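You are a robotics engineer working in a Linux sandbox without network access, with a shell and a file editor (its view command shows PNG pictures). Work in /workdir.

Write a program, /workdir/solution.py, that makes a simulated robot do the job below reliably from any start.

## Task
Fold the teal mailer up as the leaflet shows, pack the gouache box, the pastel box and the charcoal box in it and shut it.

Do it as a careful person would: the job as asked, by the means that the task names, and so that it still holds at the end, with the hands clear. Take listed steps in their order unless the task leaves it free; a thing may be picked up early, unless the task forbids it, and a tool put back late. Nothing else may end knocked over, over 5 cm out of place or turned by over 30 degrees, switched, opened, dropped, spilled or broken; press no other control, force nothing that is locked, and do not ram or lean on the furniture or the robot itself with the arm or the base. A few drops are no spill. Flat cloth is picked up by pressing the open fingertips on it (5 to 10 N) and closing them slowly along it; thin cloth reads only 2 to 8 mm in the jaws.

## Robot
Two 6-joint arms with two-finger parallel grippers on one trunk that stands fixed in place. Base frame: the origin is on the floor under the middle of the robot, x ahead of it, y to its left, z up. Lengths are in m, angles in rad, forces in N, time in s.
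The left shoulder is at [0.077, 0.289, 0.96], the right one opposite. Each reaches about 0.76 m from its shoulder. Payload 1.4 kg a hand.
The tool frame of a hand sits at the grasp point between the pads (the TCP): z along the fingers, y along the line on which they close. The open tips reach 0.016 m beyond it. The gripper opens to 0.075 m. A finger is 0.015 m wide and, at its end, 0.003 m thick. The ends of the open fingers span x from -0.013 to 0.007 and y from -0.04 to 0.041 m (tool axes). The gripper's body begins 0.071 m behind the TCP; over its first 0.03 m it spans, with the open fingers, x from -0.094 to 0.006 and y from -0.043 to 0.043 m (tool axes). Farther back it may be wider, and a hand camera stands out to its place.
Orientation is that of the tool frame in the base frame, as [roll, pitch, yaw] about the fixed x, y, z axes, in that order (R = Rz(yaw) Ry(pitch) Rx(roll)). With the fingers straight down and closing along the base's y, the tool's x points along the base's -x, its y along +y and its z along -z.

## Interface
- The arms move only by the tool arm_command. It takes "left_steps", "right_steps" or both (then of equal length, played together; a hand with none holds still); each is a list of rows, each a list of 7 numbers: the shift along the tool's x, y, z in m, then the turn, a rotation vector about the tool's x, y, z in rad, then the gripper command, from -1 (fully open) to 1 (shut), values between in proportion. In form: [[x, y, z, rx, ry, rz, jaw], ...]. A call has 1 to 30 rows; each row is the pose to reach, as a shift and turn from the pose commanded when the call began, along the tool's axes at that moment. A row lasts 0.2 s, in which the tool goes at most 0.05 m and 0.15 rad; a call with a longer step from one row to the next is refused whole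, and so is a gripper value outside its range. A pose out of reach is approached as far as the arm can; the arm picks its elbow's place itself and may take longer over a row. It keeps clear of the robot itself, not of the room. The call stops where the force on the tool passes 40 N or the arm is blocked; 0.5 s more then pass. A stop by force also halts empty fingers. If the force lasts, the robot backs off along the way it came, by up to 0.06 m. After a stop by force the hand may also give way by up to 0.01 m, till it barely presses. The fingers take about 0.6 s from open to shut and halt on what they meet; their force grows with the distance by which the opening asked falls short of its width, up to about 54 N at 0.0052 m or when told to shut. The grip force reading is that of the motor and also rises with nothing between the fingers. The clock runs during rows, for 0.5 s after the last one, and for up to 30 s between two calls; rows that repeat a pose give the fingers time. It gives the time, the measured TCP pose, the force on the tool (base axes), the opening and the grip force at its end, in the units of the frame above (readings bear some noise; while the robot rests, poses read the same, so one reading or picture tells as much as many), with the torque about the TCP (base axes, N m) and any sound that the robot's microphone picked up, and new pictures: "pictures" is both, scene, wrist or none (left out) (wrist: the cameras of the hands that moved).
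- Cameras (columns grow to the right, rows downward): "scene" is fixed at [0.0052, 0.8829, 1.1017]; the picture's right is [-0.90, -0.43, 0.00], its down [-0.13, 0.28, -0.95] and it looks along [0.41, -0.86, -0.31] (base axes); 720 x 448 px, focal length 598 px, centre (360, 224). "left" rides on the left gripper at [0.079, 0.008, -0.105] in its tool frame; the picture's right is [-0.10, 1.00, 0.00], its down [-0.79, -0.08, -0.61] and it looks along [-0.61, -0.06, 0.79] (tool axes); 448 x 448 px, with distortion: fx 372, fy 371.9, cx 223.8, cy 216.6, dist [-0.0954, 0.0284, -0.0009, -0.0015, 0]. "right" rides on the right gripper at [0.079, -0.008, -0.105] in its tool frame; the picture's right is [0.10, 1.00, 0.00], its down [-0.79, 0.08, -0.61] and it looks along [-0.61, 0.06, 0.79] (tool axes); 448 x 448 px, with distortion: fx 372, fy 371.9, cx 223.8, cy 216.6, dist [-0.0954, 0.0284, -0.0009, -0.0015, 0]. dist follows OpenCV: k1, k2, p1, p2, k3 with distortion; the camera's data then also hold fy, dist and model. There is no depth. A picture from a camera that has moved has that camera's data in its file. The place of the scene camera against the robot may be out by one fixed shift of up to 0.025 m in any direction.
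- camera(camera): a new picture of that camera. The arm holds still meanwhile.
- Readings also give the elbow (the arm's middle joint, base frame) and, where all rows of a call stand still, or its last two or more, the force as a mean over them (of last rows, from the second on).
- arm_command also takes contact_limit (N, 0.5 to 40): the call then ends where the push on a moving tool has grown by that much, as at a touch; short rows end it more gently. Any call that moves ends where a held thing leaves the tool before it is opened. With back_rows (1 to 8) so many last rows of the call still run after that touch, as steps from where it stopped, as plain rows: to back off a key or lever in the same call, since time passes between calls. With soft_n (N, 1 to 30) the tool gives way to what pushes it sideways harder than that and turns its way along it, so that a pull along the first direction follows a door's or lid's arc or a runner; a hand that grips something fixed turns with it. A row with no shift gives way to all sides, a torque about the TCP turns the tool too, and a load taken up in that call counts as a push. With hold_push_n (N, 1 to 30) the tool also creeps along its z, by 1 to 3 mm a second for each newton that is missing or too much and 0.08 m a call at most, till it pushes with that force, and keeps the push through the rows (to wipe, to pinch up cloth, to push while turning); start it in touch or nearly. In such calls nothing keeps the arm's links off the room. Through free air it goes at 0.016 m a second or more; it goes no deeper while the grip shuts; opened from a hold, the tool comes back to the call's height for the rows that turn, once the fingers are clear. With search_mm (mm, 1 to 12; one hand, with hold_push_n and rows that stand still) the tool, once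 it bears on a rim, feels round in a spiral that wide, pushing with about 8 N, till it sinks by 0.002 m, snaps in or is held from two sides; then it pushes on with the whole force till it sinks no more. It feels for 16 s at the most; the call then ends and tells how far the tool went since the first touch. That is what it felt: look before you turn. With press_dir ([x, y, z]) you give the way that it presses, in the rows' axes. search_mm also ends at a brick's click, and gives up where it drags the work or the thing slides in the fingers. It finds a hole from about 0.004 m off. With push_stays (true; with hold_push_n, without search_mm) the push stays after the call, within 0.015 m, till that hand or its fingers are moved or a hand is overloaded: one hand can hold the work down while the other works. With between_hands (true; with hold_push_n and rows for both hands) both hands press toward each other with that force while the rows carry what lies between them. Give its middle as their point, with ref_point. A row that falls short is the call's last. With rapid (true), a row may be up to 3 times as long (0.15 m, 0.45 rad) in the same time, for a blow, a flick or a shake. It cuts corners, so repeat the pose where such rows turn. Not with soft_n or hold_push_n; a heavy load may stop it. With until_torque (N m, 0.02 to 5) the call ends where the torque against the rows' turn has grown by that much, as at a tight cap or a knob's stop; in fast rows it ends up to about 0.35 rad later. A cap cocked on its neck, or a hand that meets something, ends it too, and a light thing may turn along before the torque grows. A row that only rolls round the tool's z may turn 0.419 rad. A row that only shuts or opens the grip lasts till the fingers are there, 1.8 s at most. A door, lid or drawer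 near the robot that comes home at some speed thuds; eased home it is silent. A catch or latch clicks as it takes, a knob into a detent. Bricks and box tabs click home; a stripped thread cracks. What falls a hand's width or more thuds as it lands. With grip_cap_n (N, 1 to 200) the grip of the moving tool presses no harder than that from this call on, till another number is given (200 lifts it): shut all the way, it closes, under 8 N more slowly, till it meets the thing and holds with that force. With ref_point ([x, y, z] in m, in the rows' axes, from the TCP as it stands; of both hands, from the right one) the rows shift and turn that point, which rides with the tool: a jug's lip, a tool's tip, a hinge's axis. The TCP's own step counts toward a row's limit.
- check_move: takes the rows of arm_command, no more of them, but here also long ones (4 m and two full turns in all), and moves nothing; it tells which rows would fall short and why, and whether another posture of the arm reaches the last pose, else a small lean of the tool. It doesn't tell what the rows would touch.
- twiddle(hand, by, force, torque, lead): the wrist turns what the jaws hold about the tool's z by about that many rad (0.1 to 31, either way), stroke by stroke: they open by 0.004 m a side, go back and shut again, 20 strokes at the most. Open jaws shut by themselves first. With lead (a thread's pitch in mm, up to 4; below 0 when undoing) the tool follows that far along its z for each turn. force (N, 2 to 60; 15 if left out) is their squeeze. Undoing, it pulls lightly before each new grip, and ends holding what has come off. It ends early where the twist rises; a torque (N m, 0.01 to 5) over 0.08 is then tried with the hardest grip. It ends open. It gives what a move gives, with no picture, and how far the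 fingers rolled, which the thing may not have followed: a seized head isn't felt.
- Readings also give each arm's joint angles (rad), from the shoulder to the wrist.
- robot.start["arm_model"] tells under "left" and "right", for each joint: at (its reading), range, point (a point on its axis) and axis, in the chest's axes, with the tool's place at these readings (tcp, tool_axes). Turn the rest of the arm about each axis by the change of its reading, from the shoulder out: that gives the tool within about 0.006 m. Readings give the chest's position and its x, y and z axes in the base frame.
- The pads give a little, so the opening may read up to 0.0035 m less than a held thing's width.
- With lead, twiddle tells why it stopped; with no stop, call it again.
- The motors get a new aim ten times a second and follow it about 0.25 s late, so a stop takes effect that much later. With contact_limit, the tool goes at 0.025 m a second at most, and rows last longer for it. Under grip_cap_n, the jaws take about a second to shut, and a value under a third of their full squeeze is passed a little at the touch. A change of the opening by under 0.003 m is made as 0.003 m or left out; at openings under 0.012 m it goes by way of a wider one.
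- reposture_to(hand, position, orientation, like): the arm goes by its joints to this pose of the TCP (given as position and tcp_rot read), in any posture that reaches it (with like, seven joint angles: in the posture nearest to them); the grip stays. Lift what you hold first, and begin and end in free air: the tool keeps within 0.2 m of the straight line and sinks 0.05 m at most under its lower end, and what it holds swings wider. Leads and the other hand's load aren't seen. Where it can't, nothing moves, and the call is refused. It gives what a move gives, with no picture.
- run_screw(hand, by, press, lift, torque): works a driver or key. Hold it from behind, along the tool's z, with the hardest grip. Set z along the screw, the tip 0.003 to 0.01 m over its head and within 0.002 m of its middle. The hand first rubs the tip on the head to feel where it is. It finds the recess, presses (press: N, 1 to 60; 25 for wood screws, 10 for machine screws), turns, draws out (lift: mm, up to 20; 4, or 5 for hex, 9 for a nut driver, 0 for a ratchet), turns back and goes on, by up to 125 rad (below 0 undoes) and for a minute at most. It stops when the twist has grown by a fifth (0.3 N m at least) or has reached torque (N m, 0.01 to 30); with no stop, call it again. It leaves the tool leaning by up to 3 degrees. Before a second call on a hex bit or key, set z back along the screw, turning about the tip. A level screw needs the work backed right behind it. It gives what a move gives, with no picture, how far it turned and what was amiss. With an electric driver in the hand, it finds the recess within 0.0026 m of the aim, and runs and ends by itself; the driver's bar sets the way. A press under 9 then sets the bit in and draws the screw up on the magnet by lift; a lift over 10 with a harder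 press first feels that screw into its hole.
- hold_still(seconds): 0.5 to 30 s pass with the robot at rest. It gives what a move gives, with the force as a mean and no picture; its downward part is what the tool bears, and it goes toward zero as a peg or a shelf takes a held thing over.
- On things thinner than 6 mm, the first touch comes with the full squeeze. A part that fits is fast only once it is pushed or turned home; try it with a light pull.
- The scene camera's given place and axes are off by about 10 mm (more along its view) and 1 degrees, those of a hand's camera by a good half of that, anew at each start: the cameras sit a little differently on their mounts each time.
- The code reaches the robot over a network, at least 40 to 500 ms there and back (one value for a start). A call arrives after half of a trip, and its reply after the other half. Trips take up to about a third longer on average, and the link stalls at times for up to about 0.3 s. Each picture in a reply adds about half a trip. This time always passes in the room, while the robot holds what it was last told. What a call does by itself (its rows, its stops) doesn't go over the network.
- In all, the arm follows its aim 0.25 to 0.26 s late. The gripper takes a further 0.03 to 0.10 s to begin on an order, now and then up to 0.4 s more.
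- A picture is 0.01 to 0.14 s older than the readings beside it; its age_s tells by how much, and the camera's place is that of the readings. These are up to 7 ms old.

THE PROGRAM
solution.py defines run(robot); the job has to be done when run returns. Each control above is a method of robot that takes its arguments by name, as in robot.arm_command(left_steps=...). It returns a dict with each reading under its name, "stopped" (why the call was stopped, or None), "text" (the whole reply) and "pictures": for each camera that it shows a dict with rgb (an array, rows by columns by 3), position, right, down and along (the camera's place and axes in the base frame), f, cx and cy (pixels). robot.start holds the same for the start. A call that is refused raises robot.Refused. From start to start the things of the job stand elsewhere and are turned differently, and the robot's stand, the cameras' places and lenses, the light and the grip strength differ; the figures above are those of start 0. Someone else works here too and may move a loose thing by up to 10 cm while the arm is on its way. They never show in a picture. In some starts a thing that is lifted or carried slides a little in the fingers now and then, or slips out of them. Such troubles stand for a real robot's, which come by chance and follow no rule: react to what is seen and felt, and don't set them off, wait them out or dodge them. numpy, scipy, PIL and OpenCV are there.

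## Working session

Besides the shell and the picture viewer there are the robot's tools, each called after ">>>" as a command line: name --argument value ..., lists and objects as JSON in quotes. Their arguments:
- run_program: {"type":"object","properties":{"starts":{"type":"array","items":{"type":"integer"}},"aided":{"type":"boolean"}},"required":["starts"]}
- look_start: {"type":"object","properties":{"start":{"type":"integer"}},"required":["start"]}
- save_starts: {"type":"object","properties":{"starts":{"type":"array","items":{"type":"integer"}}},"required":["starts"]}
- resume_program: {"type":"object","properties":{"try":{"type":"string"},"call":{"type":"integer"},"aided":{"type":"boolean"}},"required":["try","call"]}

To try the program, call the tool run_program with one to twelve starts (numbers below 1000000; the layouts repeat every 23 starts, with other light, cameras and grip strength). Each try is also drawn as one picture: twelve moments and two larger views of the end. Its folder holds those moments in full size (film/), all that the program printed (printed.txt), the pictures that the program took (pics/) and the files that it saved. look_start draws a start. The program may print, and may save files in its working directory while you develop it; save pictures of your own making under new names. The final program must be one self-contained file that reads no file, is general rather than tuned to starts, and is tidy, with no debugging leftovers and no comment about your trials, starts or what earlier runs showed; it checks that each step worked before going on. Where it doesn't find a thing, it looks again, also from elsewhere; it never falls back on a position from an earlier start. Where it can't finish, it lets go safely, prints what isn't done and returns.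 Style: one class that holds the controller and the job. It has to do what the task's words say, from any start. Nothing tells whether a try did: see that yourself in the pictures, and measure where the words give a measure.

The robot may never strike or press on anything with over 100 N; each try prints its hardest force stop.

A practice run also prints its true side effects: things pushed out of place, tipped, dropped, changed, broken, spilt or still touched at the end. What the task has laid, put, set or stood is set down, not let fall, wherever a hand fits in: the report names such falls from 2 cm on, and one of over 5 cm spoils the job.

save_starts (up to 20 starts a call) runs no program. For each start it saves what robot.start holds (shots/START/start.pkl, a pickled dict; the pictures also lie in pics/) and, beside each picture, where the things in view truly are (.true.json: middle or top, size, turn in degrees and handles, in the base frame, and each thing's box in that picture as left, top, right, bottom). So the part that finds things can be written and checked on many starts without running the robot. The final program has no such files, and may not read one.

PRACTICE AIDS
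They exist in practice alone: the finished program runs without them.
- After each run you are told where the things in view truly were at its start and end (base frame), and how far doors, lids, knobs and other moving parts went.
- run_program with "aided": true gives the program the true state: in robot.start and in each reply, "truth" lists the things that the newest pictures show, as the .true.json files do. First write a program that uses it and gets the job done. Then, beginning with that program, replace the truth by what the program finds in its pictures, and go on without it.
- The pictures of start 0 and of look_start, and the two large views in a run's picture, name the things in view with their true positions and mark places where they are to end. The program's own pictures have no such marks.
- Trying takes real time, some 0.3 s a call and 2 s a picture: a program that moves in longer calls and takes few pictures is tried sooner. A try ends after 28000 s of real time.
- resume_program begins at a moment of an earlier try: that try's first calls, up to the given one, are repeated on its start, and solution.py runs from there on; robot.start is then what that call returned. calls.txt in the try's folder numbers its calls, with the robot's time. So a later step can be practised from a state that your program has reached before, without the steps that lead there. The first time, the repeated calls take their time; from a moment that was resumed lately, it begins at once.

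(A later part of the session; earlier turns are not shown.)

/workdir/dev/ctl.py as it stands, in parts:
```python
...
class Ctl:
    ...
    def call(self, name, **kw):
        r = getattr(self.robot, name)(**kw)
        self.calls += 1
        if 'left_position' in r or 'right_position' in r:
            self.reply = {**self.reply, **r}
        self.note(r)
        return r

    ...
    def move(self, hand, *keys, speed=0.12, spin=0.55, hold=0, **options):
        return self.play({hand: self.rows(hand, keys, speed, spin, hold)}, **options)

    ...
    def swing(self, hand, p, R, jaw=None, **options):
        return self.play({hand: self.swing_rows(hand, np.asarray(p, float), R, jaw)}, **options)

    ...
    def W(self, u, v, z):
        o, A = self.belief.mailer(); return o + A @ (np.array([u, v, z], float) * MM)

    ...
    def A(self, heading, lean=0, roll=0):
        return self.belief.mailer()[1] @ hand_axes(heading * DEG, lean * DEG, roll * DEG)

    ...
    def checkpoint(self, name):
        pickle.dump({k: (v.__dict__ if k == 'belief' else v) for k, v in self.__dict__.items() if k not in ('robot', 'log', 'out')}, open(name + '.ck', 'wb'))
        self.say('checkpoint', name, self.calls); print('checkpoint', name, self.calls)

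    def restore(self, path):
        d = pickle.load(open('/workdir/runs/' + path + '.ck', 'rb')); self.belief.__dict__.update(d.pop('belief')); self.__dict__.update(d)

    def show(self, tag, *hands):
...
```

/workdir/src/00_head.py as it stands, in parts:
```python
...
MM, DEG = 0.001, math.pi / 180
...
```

```bash
cd /workdir
cat > dev/e5.py <<'E'
def arc(r, a): return (-59 - r * math.cos(a * DEG), 1.5 + r * math.sin(a * DEG))
def exp(c):
    c.restore('006_start1/cal')
    c.swing('left', c.W(-40, 0, 60), c.A(0, 40), jaw=-1)
    c.move('left', c.W(-40, 0, -22), hold=2, pictures='scene'); c.show('hold', 'left')
    h = 'right'; A = c.A(180, 15, -12)
    c.swing(h, c.W(40, -140, 50), A, jaw=1)
    c.move(h, c.W(40, -140, -3), hold=1); c.show('down', h)
    c.move(h, c.W(40, -112, -3), speed=0.03, hold=1); c.show('in', h)
    for a in (5, 12, 20, 28, 36):
        c.move(h, c.W(40, *arc(52, a)), speed=0.04); c.show(f'a{a}', h)
    c.call('camera', camera='right'); c.call('camera', camera='left')
    for v, z in ((-95, 30), (-85, 30), (-75, 30)):
        c.move(h, c.W(40, v, z), c.A(180, 15, -25), speed=0.04) if 0 else c.move(h, (c.W(40, v, z), c.A(180, 15, -30)), speed=0.04); c.show(f'push', h)
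    c.call('camera', camera='right'); c.call('camera', camera='left')
    c.move(h, c.W(40, -135, 25)); c.show('off', h)
    for k in range(2):
        c.call('hold_still', seconds=8); c.show('wait')
    c.checkpoint('a')
E
./mk dev/e5.py
```

```text
(no output)
```

>>> resume_program --try "006_start1" --call 27 --aided true

```text
start 1: the program ran to its end; ended at 100 s after 22 calls; force stops 1, the hardest at 40 N; side effects: gift box is still touched; picture: runs/009_start1/film.png
truly, at the start (base frame, m): teal mailer middle [0.419, 0.068, 0.741], turned -85.0 degrees; gouache box middle [0.509, -0.245, 0.748], turned -118.0 degrees; teal mailer inside top [0.423, 0.069, 0.743], turned -85.0 degrees; pastel box middle [0.284, -0.202, 0.748], turned 100.0 degrees; charcoal box middle [0.386, -0.265, 0.748], turned -82.0 degrees; teal mailer front wall middle [0.328, 0.06, 0.741], turned to 0.0 degrees (shut 90.0, open 0.0); teal mailer right inner wall middle [0.439, -0.136, 0.741], turned to 0.0 degrees (shut 90.0, open 0.0); teal mailer right front ear middle [0.34, -0.061, 0.741], turned to -0.0 degrees (shut 90.0, open 0.0); teal mailer right wall top middle [0.435, -0.1, 0.741], turned to 0.0 degrees (shut 90.0, open 0.0); teal mailer left front ear middle [0.317, 0.18, 0.741], turned to -0.0 degrees (shut 90.0, open 0.0); teal mailer right outer wall middle [0.432, -0.063, 0.741], turned to -0.0 degrees (shut 90.0, open 0.0); teal mailer left outer wall middle [0.407, 0.2, 0.741], turned to -0.0 degrees (shut 90.0, open 0.0); teal mailer right back ear middle [0.522, -0.044, 0.741], turned to 0.0 degrees (shut 90.0, open 0.0); teal mailer left wall top middle [0.404, 0.236, 0.741], turned to 0.0 degrees (shut 90.0, open 0.0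); teal mailer back wall middle [0.512, 0.077, 0.741], turned to -0.0 degrees (shut 90.0, open 0.0); leaflet middle [0.694, -0.328, 0.873], turned -90.0 degrees
truly, at the end (base frame, m): teal mailer middle [0.421, 0.068, 0.741], turned -84.0 degrees; gouache box middle [0.509, -0.245, 0.748], turned -118.0 degrees; teal mailer inside top [0.425, 0.069, 0.743], turned -84.0 degrees; pastel box middle [0.284, -0.202, 0.748], turned 100.0 degrees; charcoal box middle [0.386, -0.265, 0.748], turned -82.0 degrees; teal mailer front wall middle [0.33, 0.059, 0.741], turned to 0.0 degrees (shut 90.0, open 0.0); teal mailer left outer wall middle [0.408, 0.2, 0.741], turned to 0.0 degrees (shut 90.0, open 0.0); teal mailer back wall middle [0.513, 0.078, 0.741], turned to -0.0 degrees (shut 90.0, open 0.0); teal mailer right front ear middle [0.343, -0.062, 0.742], turned to 0.0 degrees (shut 90.0, open 0.0); teal mailer left back ear middle [0.499, 0.199, 0.742], turned to 0.0 degrees (shut 90.0, open 0.0); teal mailer left front ear middle [0.318, 0.179, 0.742], turned to 0.0 degrees (shut 90.0, open 0.0); teal mailer left wall top middle [0.404, 0.236, 0.741], turned to 0.0 degrees (shut 90.0, open 0.0); teal mailer left inner wall middle [0.4, 0.272, 0.741], turned to -0.0 degrees (shut 90.0, open 0.0); teal mailer right outer wall middle [0.435, -0.063, 0.742], turned to 0.0 degrees (shut 90.0, open 0.0); teal mailer lid middle [0.604, 0.088, 0.741], turned to -0.0 degrees (shut 90.0, open 0.0); teal mailer right back ear middle [0.525, -0.043, 0.742], turned to 0.0 degrees (shut 90.0, open 0.0)
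truly, parts that move: teal mailer front wall turns from 90 (shut) to 0 (open) degrees: 0 at the start, 0 to 0 on the way, 0 at the end; teal mailer right inner wall turns from 90 (shut) to 0 (open) degrees: 0 at the start, 0 to 0 on the way, 0 at the end; teal mailer right front ear turns from 90 (shut) to 0 (open) degrees: -0 at the start, -0 to -0 on the way, 0 at the end; teal mailer right wall top turns from 90 (shut) to 0 (open) degrees: 0 at the start, 0 to 0 on the way, -0 at the end; teal mailer left front ear turns from 90 (shut) to 0 (open) degrees: -0 at the start, -0 to -0 on the way, 0 at the end; teal mailer right outer wall turns from 90 (shut) to 0 (open) degrees: -0 at the start, -0 to 0.1 on the way, 0 at the end; teal mailer left outer wall turns from 90 (shut) to 0 (open) degrees: -0 at the start, -0 to -0 on the way, 0 at the end; teal mailer right back ear turns from 90 (shut) to 0 (open) degrees: 0 at the start, 0 to 0 on the way, 0 at the end
checkpoint a 49
```

```bash
cd /workdir; cat $(ls -d runs/* | tail -1)/log.txt
```

```text
STOP 30 stopped in row 5 (left hand): the force on the tool passed its limit at 40 N (the readings are from after the stop); the commanded pose is now the measured one []
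hold #30 t63 l aim[-40.1   1.7   4.4] is[-40.1   1.7   4.4] F[ 0. -0.  0.] w75.0 | box[-0.  0.  1.] -0 tilt0 
down #33 t69 r aim[  40. -140.   -3.] is[  39.2 -140.6    0.6] F[ 1. -0.  4.] w0.0 | box[-0.  0.  1.] -0 tilt0 
in #34 t71 r aim[  40. -112.   -3.] is[  41.6 -137.6   -0.1] F[ 2. -7.  8.] w0.0 | box[-0.  0.  1.] -0 tilt0 
a5 #35 t72 r aim[  40.  -110.8    6. ] is[  40.1 -115.3    6.1] F[0. 0. 1.] w0.0 | box[0. 2. 2.] 1 tilt0 
a12 #36 t73 r aim[  40.  -109.9   12.3] is[  40.1 -114.3    8.4] F[-3.  3. -4.] w0.0 | box[0. 2. 2.] 1 tilt0 
a20 #37 t74 r aim[  40.  -107.9   19.3] is[  40.1 -111.1   16. ] F[ 0. -1. -0.] w0.0 | box[0. 2. 2.] 1 tilt0 
a28 #38 t75 r aim[  40.  -104.9   25.9] is[  40.  -107.9   21.9] F[-0. -1. -2.] w0.0 | box[0. 2. 2.] 1 tilt0 
a36 #39 t76 r aim[  40.  -101.1   32.1] is[  39.8 -103.9   27.8] F[-0. -0. -2.] w0.0 | box[0. 2. 2.] 1 tilt0 
push #42 t78 r aim[ 40. -95.  30.] is[ 40.4 -96.5  28.3] F[-1.  2.  2.] w0.0 | box[0. 2. 2.] 1 tilt0 
push #43 t79 r aim[ 40. -85.  30.] is[ 39.2 -86.2  30.1] F[ 2. -2.  1.] w0.0 | box[0. 2. 2.] 1 tilt0 
push #44 t80 r aim[ 40. -75.  30.] is[ 39.  -76.6  30.4] F[ 0. -1.  0.] w0.0 | box[0. 2. 2.] 1 tilt0 
off #47 t82 r aim[  40. -135.   25.] is[  40.8 -136.1   22.8] F[-3.  2. -1.] w0.0 | box[0. 2. 1.] 1 tilt0 
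wait #48 t91 | box[0. 2. 1.] 1 tilt0 
wait #49 t100 | box[0. 2. 1.] 1 tilt0 
checkpoint a 49
```

```bash
cd /workdir && ls . src dev tools runs && cat mk && cat dev/ctl.py
```

```text
.:
__pycache__
ck
dev
mk
pics
runs
shots
solution.py
src
start0
tools
view

dev:
base0.py
base1.py
ctl.py
e1.py
e2.py
e3.py
e4.py
e5.py
kin.py

runs:
003_start1
004_start1
005_start18
006_start1
007_start1
008_start1
009_start1

src:
00_head.py
10_arm.py
20_card.py
30_view.py
40_belief.py

tools:
c1.py
c2.py
c3.py
flat.py
geo0.py
k0.py
lib.py
lib2.py
mont.py
r0.py
r1.py
t1.py
tips.py
tips2.py
#!/bin/bash
# ./mk dev/exp.py : builds an experiment solution.py
cd /workdir
{ cat src/[0-4]*.py; echo "import pickle, traceback, sys; np.set_printoptions(precision=3, suppress=True, linewidth=200)"; cat dev/ctl.py "$@"; cat <<'F'

class _U(pickle.Unpickler):
    def find_class(self, m, n): return globals()[n] if n in ('Belief','View') else super().find_class(m, n)
def run(robot):
    c = Ctl(robot)
    try: exp(c)
    except Exception: c.say(traceback.format_exc()[-900:]); print('EXC')
    c.save()
F
} > solution.py; python3 -m py_compile solution.py
def hand_axes(heading, lean=0.0, roll=0.0):
    """Fingers down, the hand's bulk toward `heading`; then tips leaning toward it, and toward its left."""
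    return Rz(heading) @ Ry(-lean) @ Rx(roll) @ DOWN


class Ctl:
    def __init__(self, robot):
        self.robot, self.reply = robot, robot.start
        self.belief = Belief()
        self.command = {h: self.read(h) for h in HANDS}
        self.jaw = {h: -1.0 for h in HANDS}
        self.calls = 0
        self.log = []
        self.truth = {}
        self.note(robot.start)
        self.out = open('log.txt', 'w')

    def say(self, *a):
        print(*a, file=self.out, flush=True)

    def note(self, r):
        for t in r.get('truth', []):
            self.truth[t['name'].replace('teal mailer ', '')] = t
        self.fresh = [t['name'].replace('teal mailer ', '') for t in r.get('truth', [])]
        self.log.append((self.calls, dict(r), self.belief.x.copy()))

    def call(self, name, **kw):
        r = getattr(self.robot, name)(**kw)
        self.calls += 1
        if 'left_position' in r or 'right_position' in r:
            self.reply = {**self.reply, **r}
        self.note(r)
        return r

    def read(self, hand):
        return np.array(self.reply[hand + "_position"]), Rotation.from_euler("xyz", self.reply[hand + "_tcp_rot"]).as_matrix()

    def aim(self, hand):
        p, R = self.belief.true_pose(hand, *self.command[hand])
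        return p + R @ TIP, R

    def where(self, hand):
        p, R = self.belief.true_pose(hand, *self.read(hand))
        return p + R @ TIP, R

    def play(self, paths, **options):
        """paths: hand -> rows of (tip, R, jaw), true"""
        count = max(map(len, paths.values()))
        poses = {h: [self.belief.pose_to_read(h, p - R @ TIP, R) + (j,) for p, R, j in rows] for h, rows in paths.items()}
        for h in poses:
            m = [solve_arm(h, p, R)[1] for p, R, _ in poses[h]]
            if min(m) < 0.01:
                raise RuntimeError(f'{h} out of reach row {np.argmin(m)} of {len(m)} {solve_arm(h, *poses[h][int(np.argmin(m))][:2])}')
            poses[h] += poses[h][-1:] * (count - len(poses[h]))
        pictures = options.pop('pictures', 'none')
        k = 0
        while k < count:
            n = min(30, count - k)
            for h in poses:
                for i in range(n):
                    if np.linalg.norm(turn_vector(self.command[h][1].T @ poses[h][k + i][1])) > 1.6:
                        n = max(i, 1); break
            steps = {}
            for h in poses:
                p0, R0 = self.command[h]
                steps[h + '_steps'] = [[*map(float, R0.T @ (p - p0)), *map(float, turn_vector(R0.T @ R)), float(j)] for p, R, j in poses[h][k:k + n]]
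            k += n
            r = self.call('arm_command', **steps, **options, pictures=pictures if k == count else 'none')
            short = [key for key in r if 'reach' in key]
            for h in poses:
                self.command[h], self.jaw[h] = poses[h][k - 1][:2], poses[h][k - 1][2]
            if r['stopped'] or short:
                self.say('STOP', self.calls, r['stopped'], [(key, r[key]) for key in short])
                for h in poses: self.command[h] = self.read(h)
                break
        return r

    def rows(self, hand, keys, speed=0.12, spin=0.55, hold=0):
        p0, R0 = self.aim(hand); j0 = self.jaw[hand]; out = []
        for key in keys:
            p, R, j = (tuple(key) + (None, None))[:3] if isinstance(key, tuple) else (key, None, None)
            p = p0 if p is None else np.asarray(p, float); R = R0 if R is None else R; j = j0 if j is None else j
            rv = turn_vector(R0.T @ R)
            n = int(max(1, np.ceil(np.linalg.norm(p - p0) / speed / 0.2), np.ceil(np.linalg.norm(rv) / spin / 0.2)))
            out += [(p0 + (p - p0) * k / n, R0 @ turn(rv * k / n), j) for k in range(1, n + 1)]
            p0, R0, j0 = p, R, j
        return out + out[-1:] * hold

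    def move(self, hand, *keys, speed=0.12, spin=0.55, hold=0, **options):
        return self.play({hand: self.rows(hand, keys, speed, spin, hold)}, **options)

    def swing_rows(self, hand, p, R, jaw=None):
        p0, R0 = self.aim(hand)
        a, b = solve_arm(hand, *self.command[hand])[0], solve_arm(hand, *self.belief.pose_to_read(hand, p - R @ TIP, R))[0]
        fine = [chain(hand, a + (b - a) * t)[2:] for t in np.linspace(0, 1, 21)]
        n = int(np.ceil(20 * max(max(np.linalg.norm(x[0] - y[0]) / 0.04, np.linalg.norm(turn_vector(x[1].T @ y[1])) / 0.13) for x, y in zip(fine, fine[1:]))) or 1)
        poses = [self.belief.true_pose(hand, *chain(hand, a + (b - a) * k / n)[2:]) for k in range(1, n + 1)]
        return [(p + R @ TIP, R, self.jaw[hand] if jaw is None else jaw) for p, R in poses]

    def swing(self, hand, p, R, jaw=None, **options):
        return self.play({hand: self.swing_rows(hand, np.asarray(p, float), R, jaw)}, **options)

    def view(self, hand, r=None):
        r = r or self.call('camera', camera=hand)
        return View(hand, r['pictures'][hand], *self.read(hand), self.reply[hand + '_gripper_width'])

    def blind(self, v):
        dark = ((v.teal < .15) & (v.light < .33 * np.percentile(v.light, 95))).astype(np.uint8)
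        return cv2.dilate(cv2.morphologyEx(dark, cv2.MORPH_OPEN, np.ones((7, 7))), np.ones((3, 3))).astype(np.float32)

    def reachable(self, hand, p, R):
        return solve_arm(hand, *self.belief.pose_to_read(hand, p - R @ TIP, R))[1]

    def W(self, u, v, z):
        o, A = self.belief.mailer(); return o + A @ (np.array([u, v, z], float) * MM)

    def M(self, p):
        o, A = self.belief.mailer(); return (p - o) @ A / MM

    def A(self, heading, lean=0, roll=0):
        return self.belief.mailer()[1] @ hand_axes(heading * DEG, lean * DEG, roll * DEG)

    def sync(self):
        t = self.truth['teal mailer']
        self.belief.place_mailer(*t['centre'][:2], t['yaw'] * DEG, 0.0005, 0.005)

    def calibrate(self, n=10):
        self.sync(); c = self.belief.mailer()[0]; rng = np.random.default_rng(1)
        for h in HANDS:
            self.swing(OTHER[h], [0.3, 0.33 * SIDE[OTHER[h]], 0.93], DOWN)
            poses = []
            while len(poses) < n:
                p = c + [rng.uniform(-.16, .08), rng.uniform(-.17, .17), rng.uniform(.04, .17)]
                R = hand_axes(rng.uniform(-1.7, 1.7), rng.uniform(-.4, .5), rng.uniform(-.5, .5))
                cp = p + R @ [0.073, 0, -0.12]; al = R @ [-0.61, 0, 0.79]
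                if al[2] > -0.55 or cp[0] < 0.24 or cp[2] < 0.88 or p[0] < 0.25: continue
                hit = cp + al * (0.743 - cp[2]) / al[2]
                if np.linalg.norm(hit[:2] - c[:2]) > 0.1 or self.reachable(h, p, R) < 0.12: continue
                poses.append((p, R))
            poses.sort(key=lambda x: solve_arm(h, *x)[0][5])
            views = []
            for p, R in poses:
                v = self.view(h, self.swing(h, p, R, pictures='wrist')); views.append(v)
                x, P, m = self.belief.fit(v, self.blind(v)); self.belief.x, self.belief.P = x, P
            img = np.mean([v.light for v in views], 0)
            for s in (-1, 1):
                tip = TIP + [0, s * 0.039, 0]
                px = fingertip_pixel(img, v.pixels((v.p + v.R @ tip - v.place) @ v.axes)[0])
                self.belief.see_fingertip(v, tip, px)
            self.say(h, (self.belief.x[ARM[h]] * 1000).round(0))
            self.move(h, self.aim(h)[0] * [1, 1, 0] + [0, 0, .88])
        self.swing('right', [0.3, -0.25, 0.9], DOWN)

    def checkpoint(self, name):
        pickle.dump({k: (v.__dict__ if k == 'belief' else v) for k, v in self.__dict__.items() if k not in ('robot', 'log', 'out')}, open(name + '.ck', 'wb'))
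        self.say('checkpoint', name, self.calls); print('checkpoint', name, self.calls)

    def restore(self, path):
        d = pickle.load(open('/workdir/runs/' + path + '.ck', 'rb')); self.belief.__dict__.update(d.pop('belief')); self.__dict__.update(d)

    def show(self, tag, *hands):
        s = f'{tag} #{self.calls} t{self.reply["time"]:.0f}'
        for h in hands:
            s += f' {h[0]} aim{self.M(self.aim(h)[0]).round(1)} is{self.M(self.where(h)[0]).round(1)} F{(np.array(self.reply[h + "_ft_force"]) @ self.belief.mailer()[1]).round(0)} w{self.reply[h + "_gripper_width"] * 1000:.1f}'
        t = self.truth['teal mailer']; o = self.M(np.array(t['centre']))
        s += f' | box{o.round(0)} {t["yaw"] - self.belief.x[POSE][5] / DEG:.0f} tilt{t["tilt"]} '
        s += ' '.join(''.join(w[0] for w in n.split()) + f'={t["now"]:.0f}' + ('' if n in self.fresh else '?') for n, t in sorted(self.truth.items()) if abs(t.get('now', 0)) > 0.7)
        self.say(s)

    def save(self):
        pickle.dump(self.log, open('log.pkl', 'wb'))
```

```bash
cd /workdir && cat src/00_head.py src/10_arm.py src/20_card.py
```

```text
"""Folds the teal mailer, packs the three boxes in it and shuts it.

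Lengths are in metres and angles in radians, unless a name or a comment says otherwise.
"""
import math

import cv2
import numpy as np
from scipy.spatial.transform import Rotation

MM, DEG = 0.001, math.pi / 180
TABLE_Z = 0.74
HANDS = ("left", "right")
OTHER = {"left": "right", "right": "left"}
SIDE = {"left": 1.0, "right": -1.0}
UP = np.array([0.0, 0.0, 1.0])


def Rx(a):
    c, s = math.cos(a), math.sin(a)
    return np.array([[1, 0, 0], [0, c, -s], [0, s, c]])


def Ry(a):
    c, s = math.cos(a), math.sin(a)
    return np.array([[c, 0, s], [0, 1, 0], [-s, 0, c]])


def Rz(a):
    c, s = math.cos(a), math.sin(a)
    return np.array([[c, -s, 0], [s, c, 0], [0, 0, 1]])


def turn(vector):
    return cv2.Rodrigues(np.asarray(vector, float))[0]


def turn_vector(R):
    return Rotation.from_matrix(R).as_rotvec()


def unit(v):
    v = np.asarray(v, float)
    return v / np.linalg.norm(v, axis=-1, keepdims=True)


def wrap(a):
    return (a + math.pi) % (2 * math.pi) - math.pi


# ---------------------------------------------------------------- the arms

DOWN = np.diag([-1.0, 1.0, -1.0])
SHOULDER_Z, BASE_X, BASE_Y, SHOULDER_OUT = 0.96, 0.06, 0.3, 0.02
UPPER, FORE, FORE_UP, WRIST, HAND, CRANK = 0.264, 0.245, 0.06, 0.074, 0.1662, 0.044
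Q_LOW = np.array([-2.58, -1.536, -1.536, -3.107, -1.536, -2.059])
Q_HIGH = np.array([2.58, 2.059, 1.483, -0.035, 1.536, 2.059])
OPENING = 0.075
TIP = np.array([0.006, 0.0, 0.0155])  # the end of the shut fingers, in tool axes
LINKS = ((SHOULDER_OUT, 0, 0), (0, 0, UPPER), (FORE, 0, FORE_UP), (0, 0, -WRIST), (0, 0, 0), (-CRANK, 0, -HAND))


def chain(hand, q):
    """Points on the six joint axes, the axes, and the tool's place and axes."""
    p = np.array([BASE_X, SIDE[hand] * BASE_Y, SHOULDER_Z])
    R = np.eye(3)
    points, axes = [], []
    for about, axis, angle, link in zip((Rz, Ry, Ry, Ry, Rx, Rz), (2, 1, 1, 1, 0, 2), q, LINKS):
        points.append(p)
        axes.append(R[:, axis])
        R = R @ about(angle)
        p = p + R @ link
    return np.array(points), np.array(axes), p, R @ DOWN


def solve_arm(hand, p, R):
    """Joint angles for a tool pose, and the least room that is left in their ranges."""
    w = p - CRANK * R[:, 0] - HAND * R[:, 2] - (BASE_X, SIDE[hand] * BASE_Y, SHOULDER_Z)
    q0 = math.atan2(w[1], w[0])
    M = Rz(-q0) @ R @ DOWN
    q4 = math.asin(max(-1.0, min(1.0, -M[1, 2])))
    pitch = math.atan2(M[0, 2], M[2, 2])
    q5 = math.atan2(M[1, 0], M[1, 1])
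    x = math.hypot(w[0], w[1]) - SHOULDER_OUT + WRIST * math.sin(pitch)
    z = w[2] + WRIST * math.cos(pitch)
    fore, d = math.hypot(FORE, FORE_UP), math.hypot(x, z)
    bend = math.acos(max(-1.0, min(1.0, (d * d - UPPER ** 2 - fore ** 2) / (2 * UPPER * fore))))
    q1 = math.atan2(x, z) - math.atan2(fore * math.sin(bend), UPPER + fore * math.cos(bend))
    q2 = bend - math.atan2(FORE, FORE_UP)
    q = np.array([q0, q1, q2, pitch - q1 - q2, q4, q5])
    return q, min((q - Q_LOW).min(), (Q_HIGH - q).min(), (UPPER + fore - d) * 10)


def cross_matrix(v):
    return np.array([[0, -v[2], v[1]], [v[2], 0, -v[0]], [-v[1], v[0], 0]])


# What makes a hand lie off its reading: joint offsets, sag under gravity, a shift, a lean, a slow
# warp over the table, and the camera's seat on the hand (turn, shift). Expected values and spreads.
ERROR_MEAN = np.r_[np.zeros(6), [0, 2e-3, 3e-3, 12e-3, 12e-3, 0.1], np.zeros(21)]
ERROR_SPREAD = np.r_[[0.012, 0.02, 0.02, 0.07, 0.012, 0.018], [1e-6, 2e-3, 2e-3, 0.012, 0.012, 0.08],
                     [0.012] * 3, [0.012] * 3, [0.012] * 9, [0.009] * 3, [0.005] * 3]
N_ERROR = len(ERROR_MEAN)


def error_terms(hand, p, R):
    """Matrix from an arm's error terms to the turn and shift of its tool, for a pose as it is read."""
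    points, axes, _, _ = chain(hand, solve_arm(hand, p, R)[0])
    centres = np.vstack([points[0], (points[1:5] + points[2:]) / 2, p - R @ (0.04, 0, 0.11)])
    weights = -9.81 * np.array([0, 1.2, 0.9, 0.4, 0.35, 0.7])
    moment = np.cumsum((centres * weights[:, None])[::-1], 0)[::-1] - points * np.cumsum(weights[::-1])[::-1, None]
    torque = axes[:, 0] * moment[:, 1] - axes[:, 1] * moment[:, 0]
    F = np.zeros((6, N_ERROR))
    F[:3, :6], F[3:, :6] = axes.T, np.cross(axes, p - points).T
    F[:, 6:12] = F[:, :6] * torque
    F[3:, 12:15] = F[:3, 15:18] = np.eye(3)
    F[3:, 18:27] = np.kron(np.eye(3), p - (0.38, 0.05, 0.78))
    return F


# ---------------------------------------------------------------- the mailer
# The mailer's own axes: u along its length, v from the front wall to the lid, z up from the table.
# Its panels are given as they lie in the flat blank, in mm; the right half is mirrored for the left.

CARD = 3 * MM


def blank_panels():
    """Name -> (parent, point on the crease, crease axis, outline, which outline edges are cut)."""
    def whole(half):
        return half + [(-u, v) for u, v in half[::-1]]

    panels = {
        "base": (None, (0, 0), (1, 0), whole([(98.4, -59), (98.4, 59)]), ""),
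        "front": ("base", (0, -59), (-1, 0),
                  whole([(3, -114.9), (8, -118), (11, -125.5), (95, -125.5), (95, -59)]), "ccc...ccc."),
        "back": ("base", (0, 59), (1, 0), whole([(95, 59), (95, 126)]), ""),
        "lid": ("back", (0, 126), (1, 0), whole([(87, 126), (87, 241)]), ""),
        "tuck": ("lid", (0, 241), (1, 0),
                 whole([(82, 241), (82, 280), (80.5, 288), (76, 294.5), (69.5, 299), (62, 300.5)]), "c" * 11),
    }
    ear = [(95, 62), (146, 62), (149, 65), (149, 107.5), (123.5, 121.8), (95, 123.8)]
    sides = {
        "outer": ("base", 98.4, [(98.4, -60), (165.4, -60), (165.4, 60), (98.4, 60)], "c.c."),
        "top": ("outer", 165.4, [(165.4, -55.5), (172, -55.5), (172, 55.5), (165.4, 55.5)], "c.c."),
        "inner": ("top", 172, [(172, -55.5), (236.5, -53.5), (236.5, -43), (236.5, -18), (236.5, 18), (236.5, 43),
                               (236.5, 53.5), (172, 55.5)], "cc.c.cc."),
        "front ear": ("front", 95, [(u, -v) for u, v in ear[::-1]], "ccccc."),
        "back ear": ("back", 95, ear, "ccccc."),
        "wing": ("lid", 87, [(87, 128), (100, 130.5), (110, 135), (120, 143), (130, 155), (144, 176), (144, 213),
                             (87, 233)], "ccccccc."),
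    }
    for side, s in (("left", -1), ("right", 1)):
        for name, (parent, u, outline, cut) in sides.items():
            parent = parent if parent in panels else f"{side} {parent}"
            if s < 0:
                outline, cut = [(-a, b) for a, b in outline[::-1]], cut[-2::-1] + cut[-1]
            panels[f"{side} {name}"] = (parent, (s * u, 0), (0, -s), outline, cut)
    return {name: (parent, np.array([*at, 1.5]) * MM, np.array([*axis, 0.0]), np.array(outline) * MM, cut)
            for name, (parent, at, axis, outline, cut) in panels.items()}


PANELS = blank_panels()
CREASES = [name for name in PANELS if name != "base"]
SLOTS = [np.array([(94, 19), (89.3, 19), (89.3, 43), (94, 43)])[::su * sv] * (su * MM, sv * MM)
         for su in (1, -1) for sv in (1, -1)]


def panel_frames(angles):
    """Where the points of the flat blank go at these crease angles: name -> (R, shift)."""
    frames = {"base": (np.eye(3), np.zeros(3))}
    for name in CREASES:
        parent, at, axis, _, _ = PANELS[name]
        R, t = frames[parent]
        Q = turn(axis * angles.get(name, 0.0))
        frames[name] = (R @ Q, t + R @ (at - Q @ at))
    return frames


def cut_edge_samples(step=4 * MM):
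    """Points along the cut edges with their outward normals, and the panel that each belongs to."""
    edges = [(name, outline[i], outline[(i + 1) % len(outline)])
             for name, (_, _, _, outline, cut) in PANELS.items() for i, c in enumerate(cut) if c == "c"]
    edges += [("base", slot[i], slot[(i + 1) % 4]) for slot in SLOTS for i in (1, 3)]
    points, normals, owners = [], [], []
    for name, a, b in edges:
        count, along = max(1, int(np.linalg.norm(b - a) / step)), unit(b - a)
        for k in range(count):
            points.append([*(a + (b - a) * (k + 0.5) / count), CARD / 2])
            normals.append([along[1], -along[0], 0.0])
            owners.append(name)
    return np.array(points), np.array(normals), np.array(owners)


EDGE_POINTS, EDGE_NORMALS, EDGE_OWNERS = cut_edge_samples()
```

```bash
cd /workdir && cat src/30_view.py src/40_belief.py; cat dev/e4.py dev/e5.py
```

```text
# ---------------------------------------------------------------- pictures

class View:
    """One picture of a hand's camera, with the pose that the hand read when it was taken."""

    def __init__(self, hand, picture, p, R, opening):
        self.hand, self.p, self.R, self.opening = hand, p, R, opening
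        self.rgb = np.asarray(picture["rgb"])
        self.focal = np.array([picture["f"], picture.get("fy", picture["f"])], float)
        self.centre = np.array([picture["cx"], picture["cy"]], float)
        self.dist = np.array(picture.get("dist", np.zeros(5)), float)
        self.place = np.array(picture["position"], float)
        a, _, b = np.linalg.svd(np.array([picture["right"], picture["down"], picture["along"]], float).T)
        self.axes = a @ b
        smooth = cv2.GaussianBlur(self.rgb.astype(np.float32), (0, 0), 0.7)
        self.light = smooth.mean(2)
        self.tint = (smooth[..., 1] + smooth[..., 2]) / 2 - smooth[..., 0]
        self.teal = self.tint / (self.light + 10)
        self.terms = error_terms(hand, p, R)
        self.terms[3:] -= cross_matrix(self.place - p) @ self.terms[:3]
        self.terms[:3, 27:30] = self.terms[3:, 30:33] = R

    def pixels(self, local):
        """Pixels of points given in the camera's axes, and whether they are in the picture."""
        z = np.maximum(local[..., 2], 1e-3)
        x, y = np.clip(local[..., 0] / z, -1.3, 1.3), np.clip(local[..., 1] / z, -1.3, 1.3)
        k1, k2, p1, p2, k3 = self.dist
        r = x * x + y * y
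        gain = 1 + r * (k1 + r * (k2 + r * k3))
        px = np.stack([x * gain + 2 * p1 * x * y + p2 * (r + 2 * x * x),
                       y * gain + p1 * (r + 2 * y * y) + 2 * p2 * x * y], -1) * self.focal + self.centre
        return px, (local[..., 2] > 0.02) & (px > 2).all(-1) & (px < np.array(self.light.shape[::-1]) - 3).all(-1)

    def rays(self, px):
        """Directions of pixels in the camera's axes."""
        K = np.array([[self.focal[0], 0, self.centre[0]], [0, self.focal[1], self.centre[1]], [0, 0, 1]])
        flat = cv2.undistortPoints(np.asarray(px, float).reshape(-1, 1, 2), K, self.dist).reshape(-1, 2)
        return np.c_[flat, np.ones(len(flat))]


def sample(image, px):
    px = np.asarray(px, np.float32)
    return cv2.remap(image, px[..., 0], px[..., 1], cv2.INTER_LINEAR, borderMode=cv2.BORDER_REPLICATE)


def teal_edges(view, px, normal, reach, blind):
    """Looks along each normal for the place where teal ends; gives which were found and how far off."""
    span = float(np.ceil(reach.max()))
    steps = np.arange(-span - 3, span + 3.01, 0.5)
    lines = px[:, None] + normal[:, None] * steps[None, :, None]
    tint, teal, hidden = sample(view.tint, lines), sample(view.teal, lines), sample(blind, lines) > 0.01
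    hidden |= ((lines < 1) | (lines > np.array(view.light.shape[::-1]) - 2)).any(-1)
    offsets = steps[6:-6]
    fall = (tint[:, :-4] - tint[:, 4:])[:, 4:-4]
    beyond = np.minimum(np.minimum(teal[:, 8:-4], teal[:, 10:-2]), teal[:, 12:])
    fits = (teal[:, :-12] > 0.3) & (beyond < 0.6 * teal[:, :-12]) & ~hidden[:, :-12] & ~hidden[:, 12:]
    fits &= np.abs(offsets) <= reach[:, None]
    score = np.where(fits, fall / (np.abs(tint[:, :-12]) + 5), 0) * np.exp(-0.5 * (offsets / reach[:, None]) ** 2)
    rows, best = np.arange(len(px)), np.clip(score.argmax(1), 1, len(offsets) - 2)
    before, peak, after = fall[rows, best - 1], fall[rows, best], fall[rows, best + 1]
    found = (score[rows, best] > 0.17) & (peak > 4) & (peak >= before) & (peak >= after)
    return found, offsets[best] + 0.25 * (after - before) / np.maximum(2 * peak - before - after, 1e-3)


def fingertip_pixel(image, guess, zoom=4):
    """The end of the dark finger that points up toward `guess` in a brightness image, or None."""
    x0, y0 = int(guess[0]) - 40, int(guess[1]) - 45
    patch = cv2.resize(image[y0:y0 + 110, x0:x0 + 80], None, fx=zoom, fy=zoom, interpolation=cv2.INTER_CUBIC)
    dark, bright = np.percentile(patch[80 * zoom:], 10), np.percentile(patch[:20 * zoom], 30)
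    if bright < dark + 12:
        return None
    _, labels = cv2.connectedComponents((patch < (dark + bright) / 2).astype(np.uint8))
    counts = np.bincount(labels[-1], minlength=2)[1:]
    if not counts.any():
        return None
    ys, xs = np.nonzero(labels == counts.argmax() + 1)
    end = ys < ys.min() + 2 * zoom
    if ys.min() < 2 * zoom or np.ptp(xs[end]) > 12 * zoom:
        return None
    return np.array([x0 + (xs[end].mean() + 0.5) / zoom - 0.5, y0 + ys.min() / zoom - 0.5])


# ---------------------------------------------------------------- what is known

ARM = {"left": slice(0, N_ERROR), "right": slice(N_ERROR, 2 * N_ERROR)}
POSE = slice(2 * N_ERROR, 2 * N_ERROR + 6)  # the mailer's x, y, lift, and its turns about x, y, z
ANGLE = {name: POSE.stop + i for i, name in enumerate(CREASES)}
N_STATE = POSE.stop + len(CREASES)
SHOT_SPREAD = np.array([0.002] * 3 + [0.0006] * 3)  # the part of a camera's error that is new in each picture


class Belief:
    """Kalman filter over both arms' errors, the mailer's pose and its crease angles."""

    def __init__(self):
        self.x = np.r_[ERROR_MEAN, ERROR_MEAN, np.zeros(N_STATE - POSE.start)]
        self.P = np.diag(np.r_[ERROR_SPREAD, ERROR_SPREAD, np.full(N_STATE - POSE.start, 1e-4)] ** 2)

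    def reset(self, index, value, spread):
        self.x[index] = value
        self.P[index, :] = self.P[:, index] = 0
        self.P[index, index] = spread ** 2

    def place_mailer(self, x, y, yaw, spread, yaw_spread):
        for k, (value, s) in enumerate(((x, spread), (y, spread), (0, 1e-4), (0, 1e-4), (0, 1e-4), (yaw, yaw_spread))):
            self.reset(POSE.start + k, value, s)

    def loosen(self, spread, yaw_spread):
        for k, s in ((0, spread), (1, spread), (5, yaw_spread)):
            self.P[POSE.start + k, POSE.start + k] += s ** 2

    def mailer(self, x=None):
        """The mailer's origin and axes in the base frame."""
        px, py, lift, roll, pitch, yaw = (self.x if x is None else x)[POSE]
        return np.array([px, py, TABLE_Z + lift]), turn((roll, pitch, 0)) @ Rz(yaw)

    def angles(self, x=None):
        return {name: (self.x if x is None else x)[i] for name, i in ANGLE.items()}

    def true_pose(self, hand, p, R):
        error = error_terms(hand, p, R) @ self.x[ARM[hand]]
        return p + error[3:], turn(error[:3]) @ R

    def pose_to_read(self, hand, p, R):
        """The pose that a hand reads when it truly is at p, R."""
        read_p, read_R = p, R
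        for _ in range(3):
            error = error_terms(hand, read_p, read_R) @ self.x[ARM[hand]]
            read_p, read_R = p - error[3:], turn(-error[:3]) @ R
        return read_p, read_R

    def camera(self, view, x=None, shot=0.0):
        error = view.terms @ (self.x if x is None else x)[ARM[view.hand]] + shot
        return view.place + error[3:], turn(error[:3]) @ view.axes

    def see_fingertip(self, view, tip, pixel):
        """Learns the camera's seat from the pixel at which it shows a point that is fixed to the tool."""
        seat = slice(ARM[view.hand].start + 27, ARM[view.hand].stop)
        place, axes = view.R.T @ (view.place - view.p), view.R.T @ view.axes

        def pixel_at(s):
            return view.pixels((tip - place - s[3:]) @ (turn(s[:3]) @ axes))[0]

        now = pixel_at(self.x[seat])
        H = np.zeros((2, N_STATE))
        H[:, seat] = np.array([pixel_at(self.x[seat] + 1e-5 * e) - now for e in np.eye(6)]).T / 1e-5
        gain = self.P @ H.T @ np.linalg.inv(H @ self.P @ H.T + np.eye(2) * 0.6 ** 2)
        self.x = self.x + gain @ (pixel - now)
        self.P = self.P - gain @ H @ self.P

    def expected_edges(self, view, x, shot):
        """The cut edges in sight: their pixels, normals, and how the pixels move along them with the state."""
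        origin, axes = self.mailer(x)
        eye, eye_axes = self.camera(view, x, shot)
        frames = {name: (axes @ R, origin + axes @ t) for name, (R, t) in panel_frames(self.angles(x)).items()}
        points, along, outward = (np.empty_like(EDGE_POINTS) for _ in range(3))
        facing = np.empty(len(points))
        for name, (R, t) in frames.items():
            own = EDGE_OWNERS == name
            middle = EDGE_POINTS[own] @ R.T + t
            facing[own] = unit(eye - middle) @ R[:, 2]
            points[own] = middle + np.outer(np.sign(facing[own]), R[:, 2]) * CARD / 2
            outward[own] = EDGE_NORMALS[own] @ R.T
            along[own] = np.cross(R[:, 2], outward[own])
        px, seen = view.pixels((points - eye) @ eye_axes)
        seen &= np.abs(facing) > 0.2
        for name, (R, t) in frames.items():
            seen &= ~(behind_panel(name, (eye - t) @ R, (points + 0.5 * MM * outward - t) @ R) & (EDGE_OWNERS != name))
        points, along, outward, px, owners = points[seen], along[seen], outward[seen], px[seen], EDGE_OWNERS[seen]
        slope = np.stack([view.pixels((points + 1e-4 * e - eye) @ eye_axes)[0] - px for e in np.eye(3)], -1) / 1e-4
        normal = unit(np.einsum("nij,nj->ni", slope, along)[:, ::-1] * (1, -1) + 1e-9)
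        pull = np.einsum("ni,nij->nj", normal, slope)
        sign = np.sign((pull * outward).sum(1))[:, None]
        normal, pull = normal * sign, pull * sign
        H = np.zeros((len(px), N_STATE + 6))
        H[:, N_STATE:] = -np.c_[np.cross(points - eye, pull), pull]
        H[:, ARM[view.hand]] = H[:, N_STATE:] @ view.terms
        H[:, POSE] = np.c_[pull, np.cross(points - origin, pull)]
        for name in set(owners):
            own = owners == name
            while name != "base":
                parent, at, axis, _, _ = PANELS[name]
                R, t = frames[name]
                H[own, ANGLE[name]] = np.cross(points[own] - R @ at - t, pull[own]) @ (R @ axis)
                name = parent
        return px, normal, H, owners

    def fit(self, view, blind, start=None):
        """Fits the state to the teal edges in a picture, without keeping it; gives state, covariance, matches."""
        prior = np.r_[self.x, np.zeros(6)]
        P = np.zeros((N_STATE + 6,) * 2)
        P[:N_STATE, :N_STATE], P[N_STATE:, N_STATE:] = self.P, np.diag(SHOT_SPREAD ** 2)
        x, after, matched = prior.copy(), P, np.array([], str)
        if start is not None:
            x[:N_STATE] = start
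        for limit in (60, 40, 25, 15, 9, 5, 3, 3):
            px, normal, H, owners = self.expected_edges(view, x[:N_STATE], x[N_STATE:])
            if len(px) < 10:
                break
            reach = np.clip(3 * np.sqrt(((H @ P) * H).sum(1)), 3, limit)
            found, offset = teal_edges(view, px, normal, reach, blind)
            H, offset, scale = H[found], offset[found], np.maximum(reach[found] / 4, 0.8)
            miss, linearised = offset, x
            for _ in range(4):
                weight = 1 / (1 + (miss / scale) ** 2) / (2.5 * scale) ** 2
                after = np.linalg.solve(np.eye(len(P)) + P @ (H.T * weight) @ H, P)
                x = prior + after @ (H.T @ (weight * (offset + H @ (linearised - prior))))
                miss = offset - H @ (x - linearised)
            matched = owners[found][np.abs(miss) < 1.5]
        return x[:N_STATE], (after + after.T)[:N_STATE, :N_STATE] / 2, matched


def behind_panel(name, eye, points):
    """Which points a panel hides from the eye; all in the panel's flat axes."""
    rise = points[:, 2] - eye[2]
    share = (CARD / 2 - eye[2]) / np.where(np.abs(rise) < 1e-9, 1e-9, rise)
    hit = eye[:2] + share[:, None] * (points[:, :2] - eye[:2])
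    return (share > 0) & (share < 1) & inside(convex(PANELS[name][3]), hit)


def convex(outline):
    return cv2.convexHull(outline.astype(np.float32))[:, 0].astype(float)


def inside(polygon, points):
    edge, to = np.roll(polygon, -1, 0) - polygon, points[:, None] - polygon
    return (edge[:, 0] * to[..., 1] - edge[:, 1] * to[..., 0] >= 0).all(1)


def exp(c):
    c.restore('006_start1/cal')
    c.swing('left', c.W(-260, 0, 80), c.A(90, 0, -10), jaw=1)
    c.swing('right', c.W(-20, 0, 60), c.A(180, 30), jaw=-1)
    c.move('right', c.W(-20, 0, -22), hold=2, pictures='scene'); c.show('hold', 'right')
    h = 'left'
    def off(A, jaw): # tip of the lower finger
        return A @ np.array([0, (1 - jaw) / 2 * 0.0375, 0]) * (1 if (A[:, 1] @ c.belief.mailer()[1][:, 0]) > 0 else -1)
    for name, A, jaw, depth in (('closed10', c.A(90, 0, -10), 1, 14), ('open40', c.A(90, 0, -40), -1, 16), ('open62', c.A(90, 0, -62), -1, 16), ('lean', c.A(0, 25), 1, 16)):
        o = off(A, jaw)
        c.swing(h, c.W(-255, 0, 50) + o, A, jaw=jaw)
        c.move(h, c.W(-255, 0, -4) + o, hold=1); c.show(name, h)
        c.move(h, c.W(-238 + depth, 0, -4) + o, speed=0.03, hold=1, pictures='wrist'); c.show('in', h)
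        for z in (6, 12, 20, 30):
            c.move(h, c.W(-238 + depth + z * z / 276, 0, z) + o, speed=0.03, pictures='wrist' if z == 20 else 'none'); c.show(f'z{z}', h)
        c.move(h, c.W(-262, 0, 25) + o); c.show('off', h)
        c.move(h, c.W(-262, 0, 60) + o)
def arc(r, a): return (-59 - r * math.cos(a * DEG), 1.5 + r * math.sin(a * DEG))
def exp(c):
    c.restore('006_start1/cal')
    c.swing('left', c.W(-40, 0, 60), c.A(0, 40), jaw=-1)
    c.move('left', c.W(-40, 0, -22), hold=2, pictures='scene'); c.show('hold', 'left')
    h = 'right'; A = c.A(180, 15, -12)
    c.swing(h, c.W(40, -140, 50), A, jaw=1)
    c.move(h, c.W(40, -140, -3), hold=1); c.show('down', h)
    c.move(h, c.W(40, -112, -3), speed=0.03, hold=1); c.show('in', h)
    for a in (5, 12, 20, 28, 36):
        c.move(h, c.W(40, *arc(52, a)), speed=0.04); c.show(f'a{a}', h)
    c.call('camera', camera='right'); c.call('camera', camera='left')
    for v, z in ((-95, 30), (-85, 30), (-75, 30)):
        c.move(h, c.W(40, v, z), c.A(180, 15, -25), speed=0.04) if 0 else c.move(h, (c.W(40, v, z), c.A(180, 15, -30)), speed=0.04); c.show(f'push', h)
    c.call('camera', camera='right'); c.call('camera', camera='left')
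    c.move(h, c.W(40, -135, 25)); c.show('off', h)
    for k in range(2):
        c.call('hold_still', seconds=8); c.show('wait')
    c.checkpoint('a')
```

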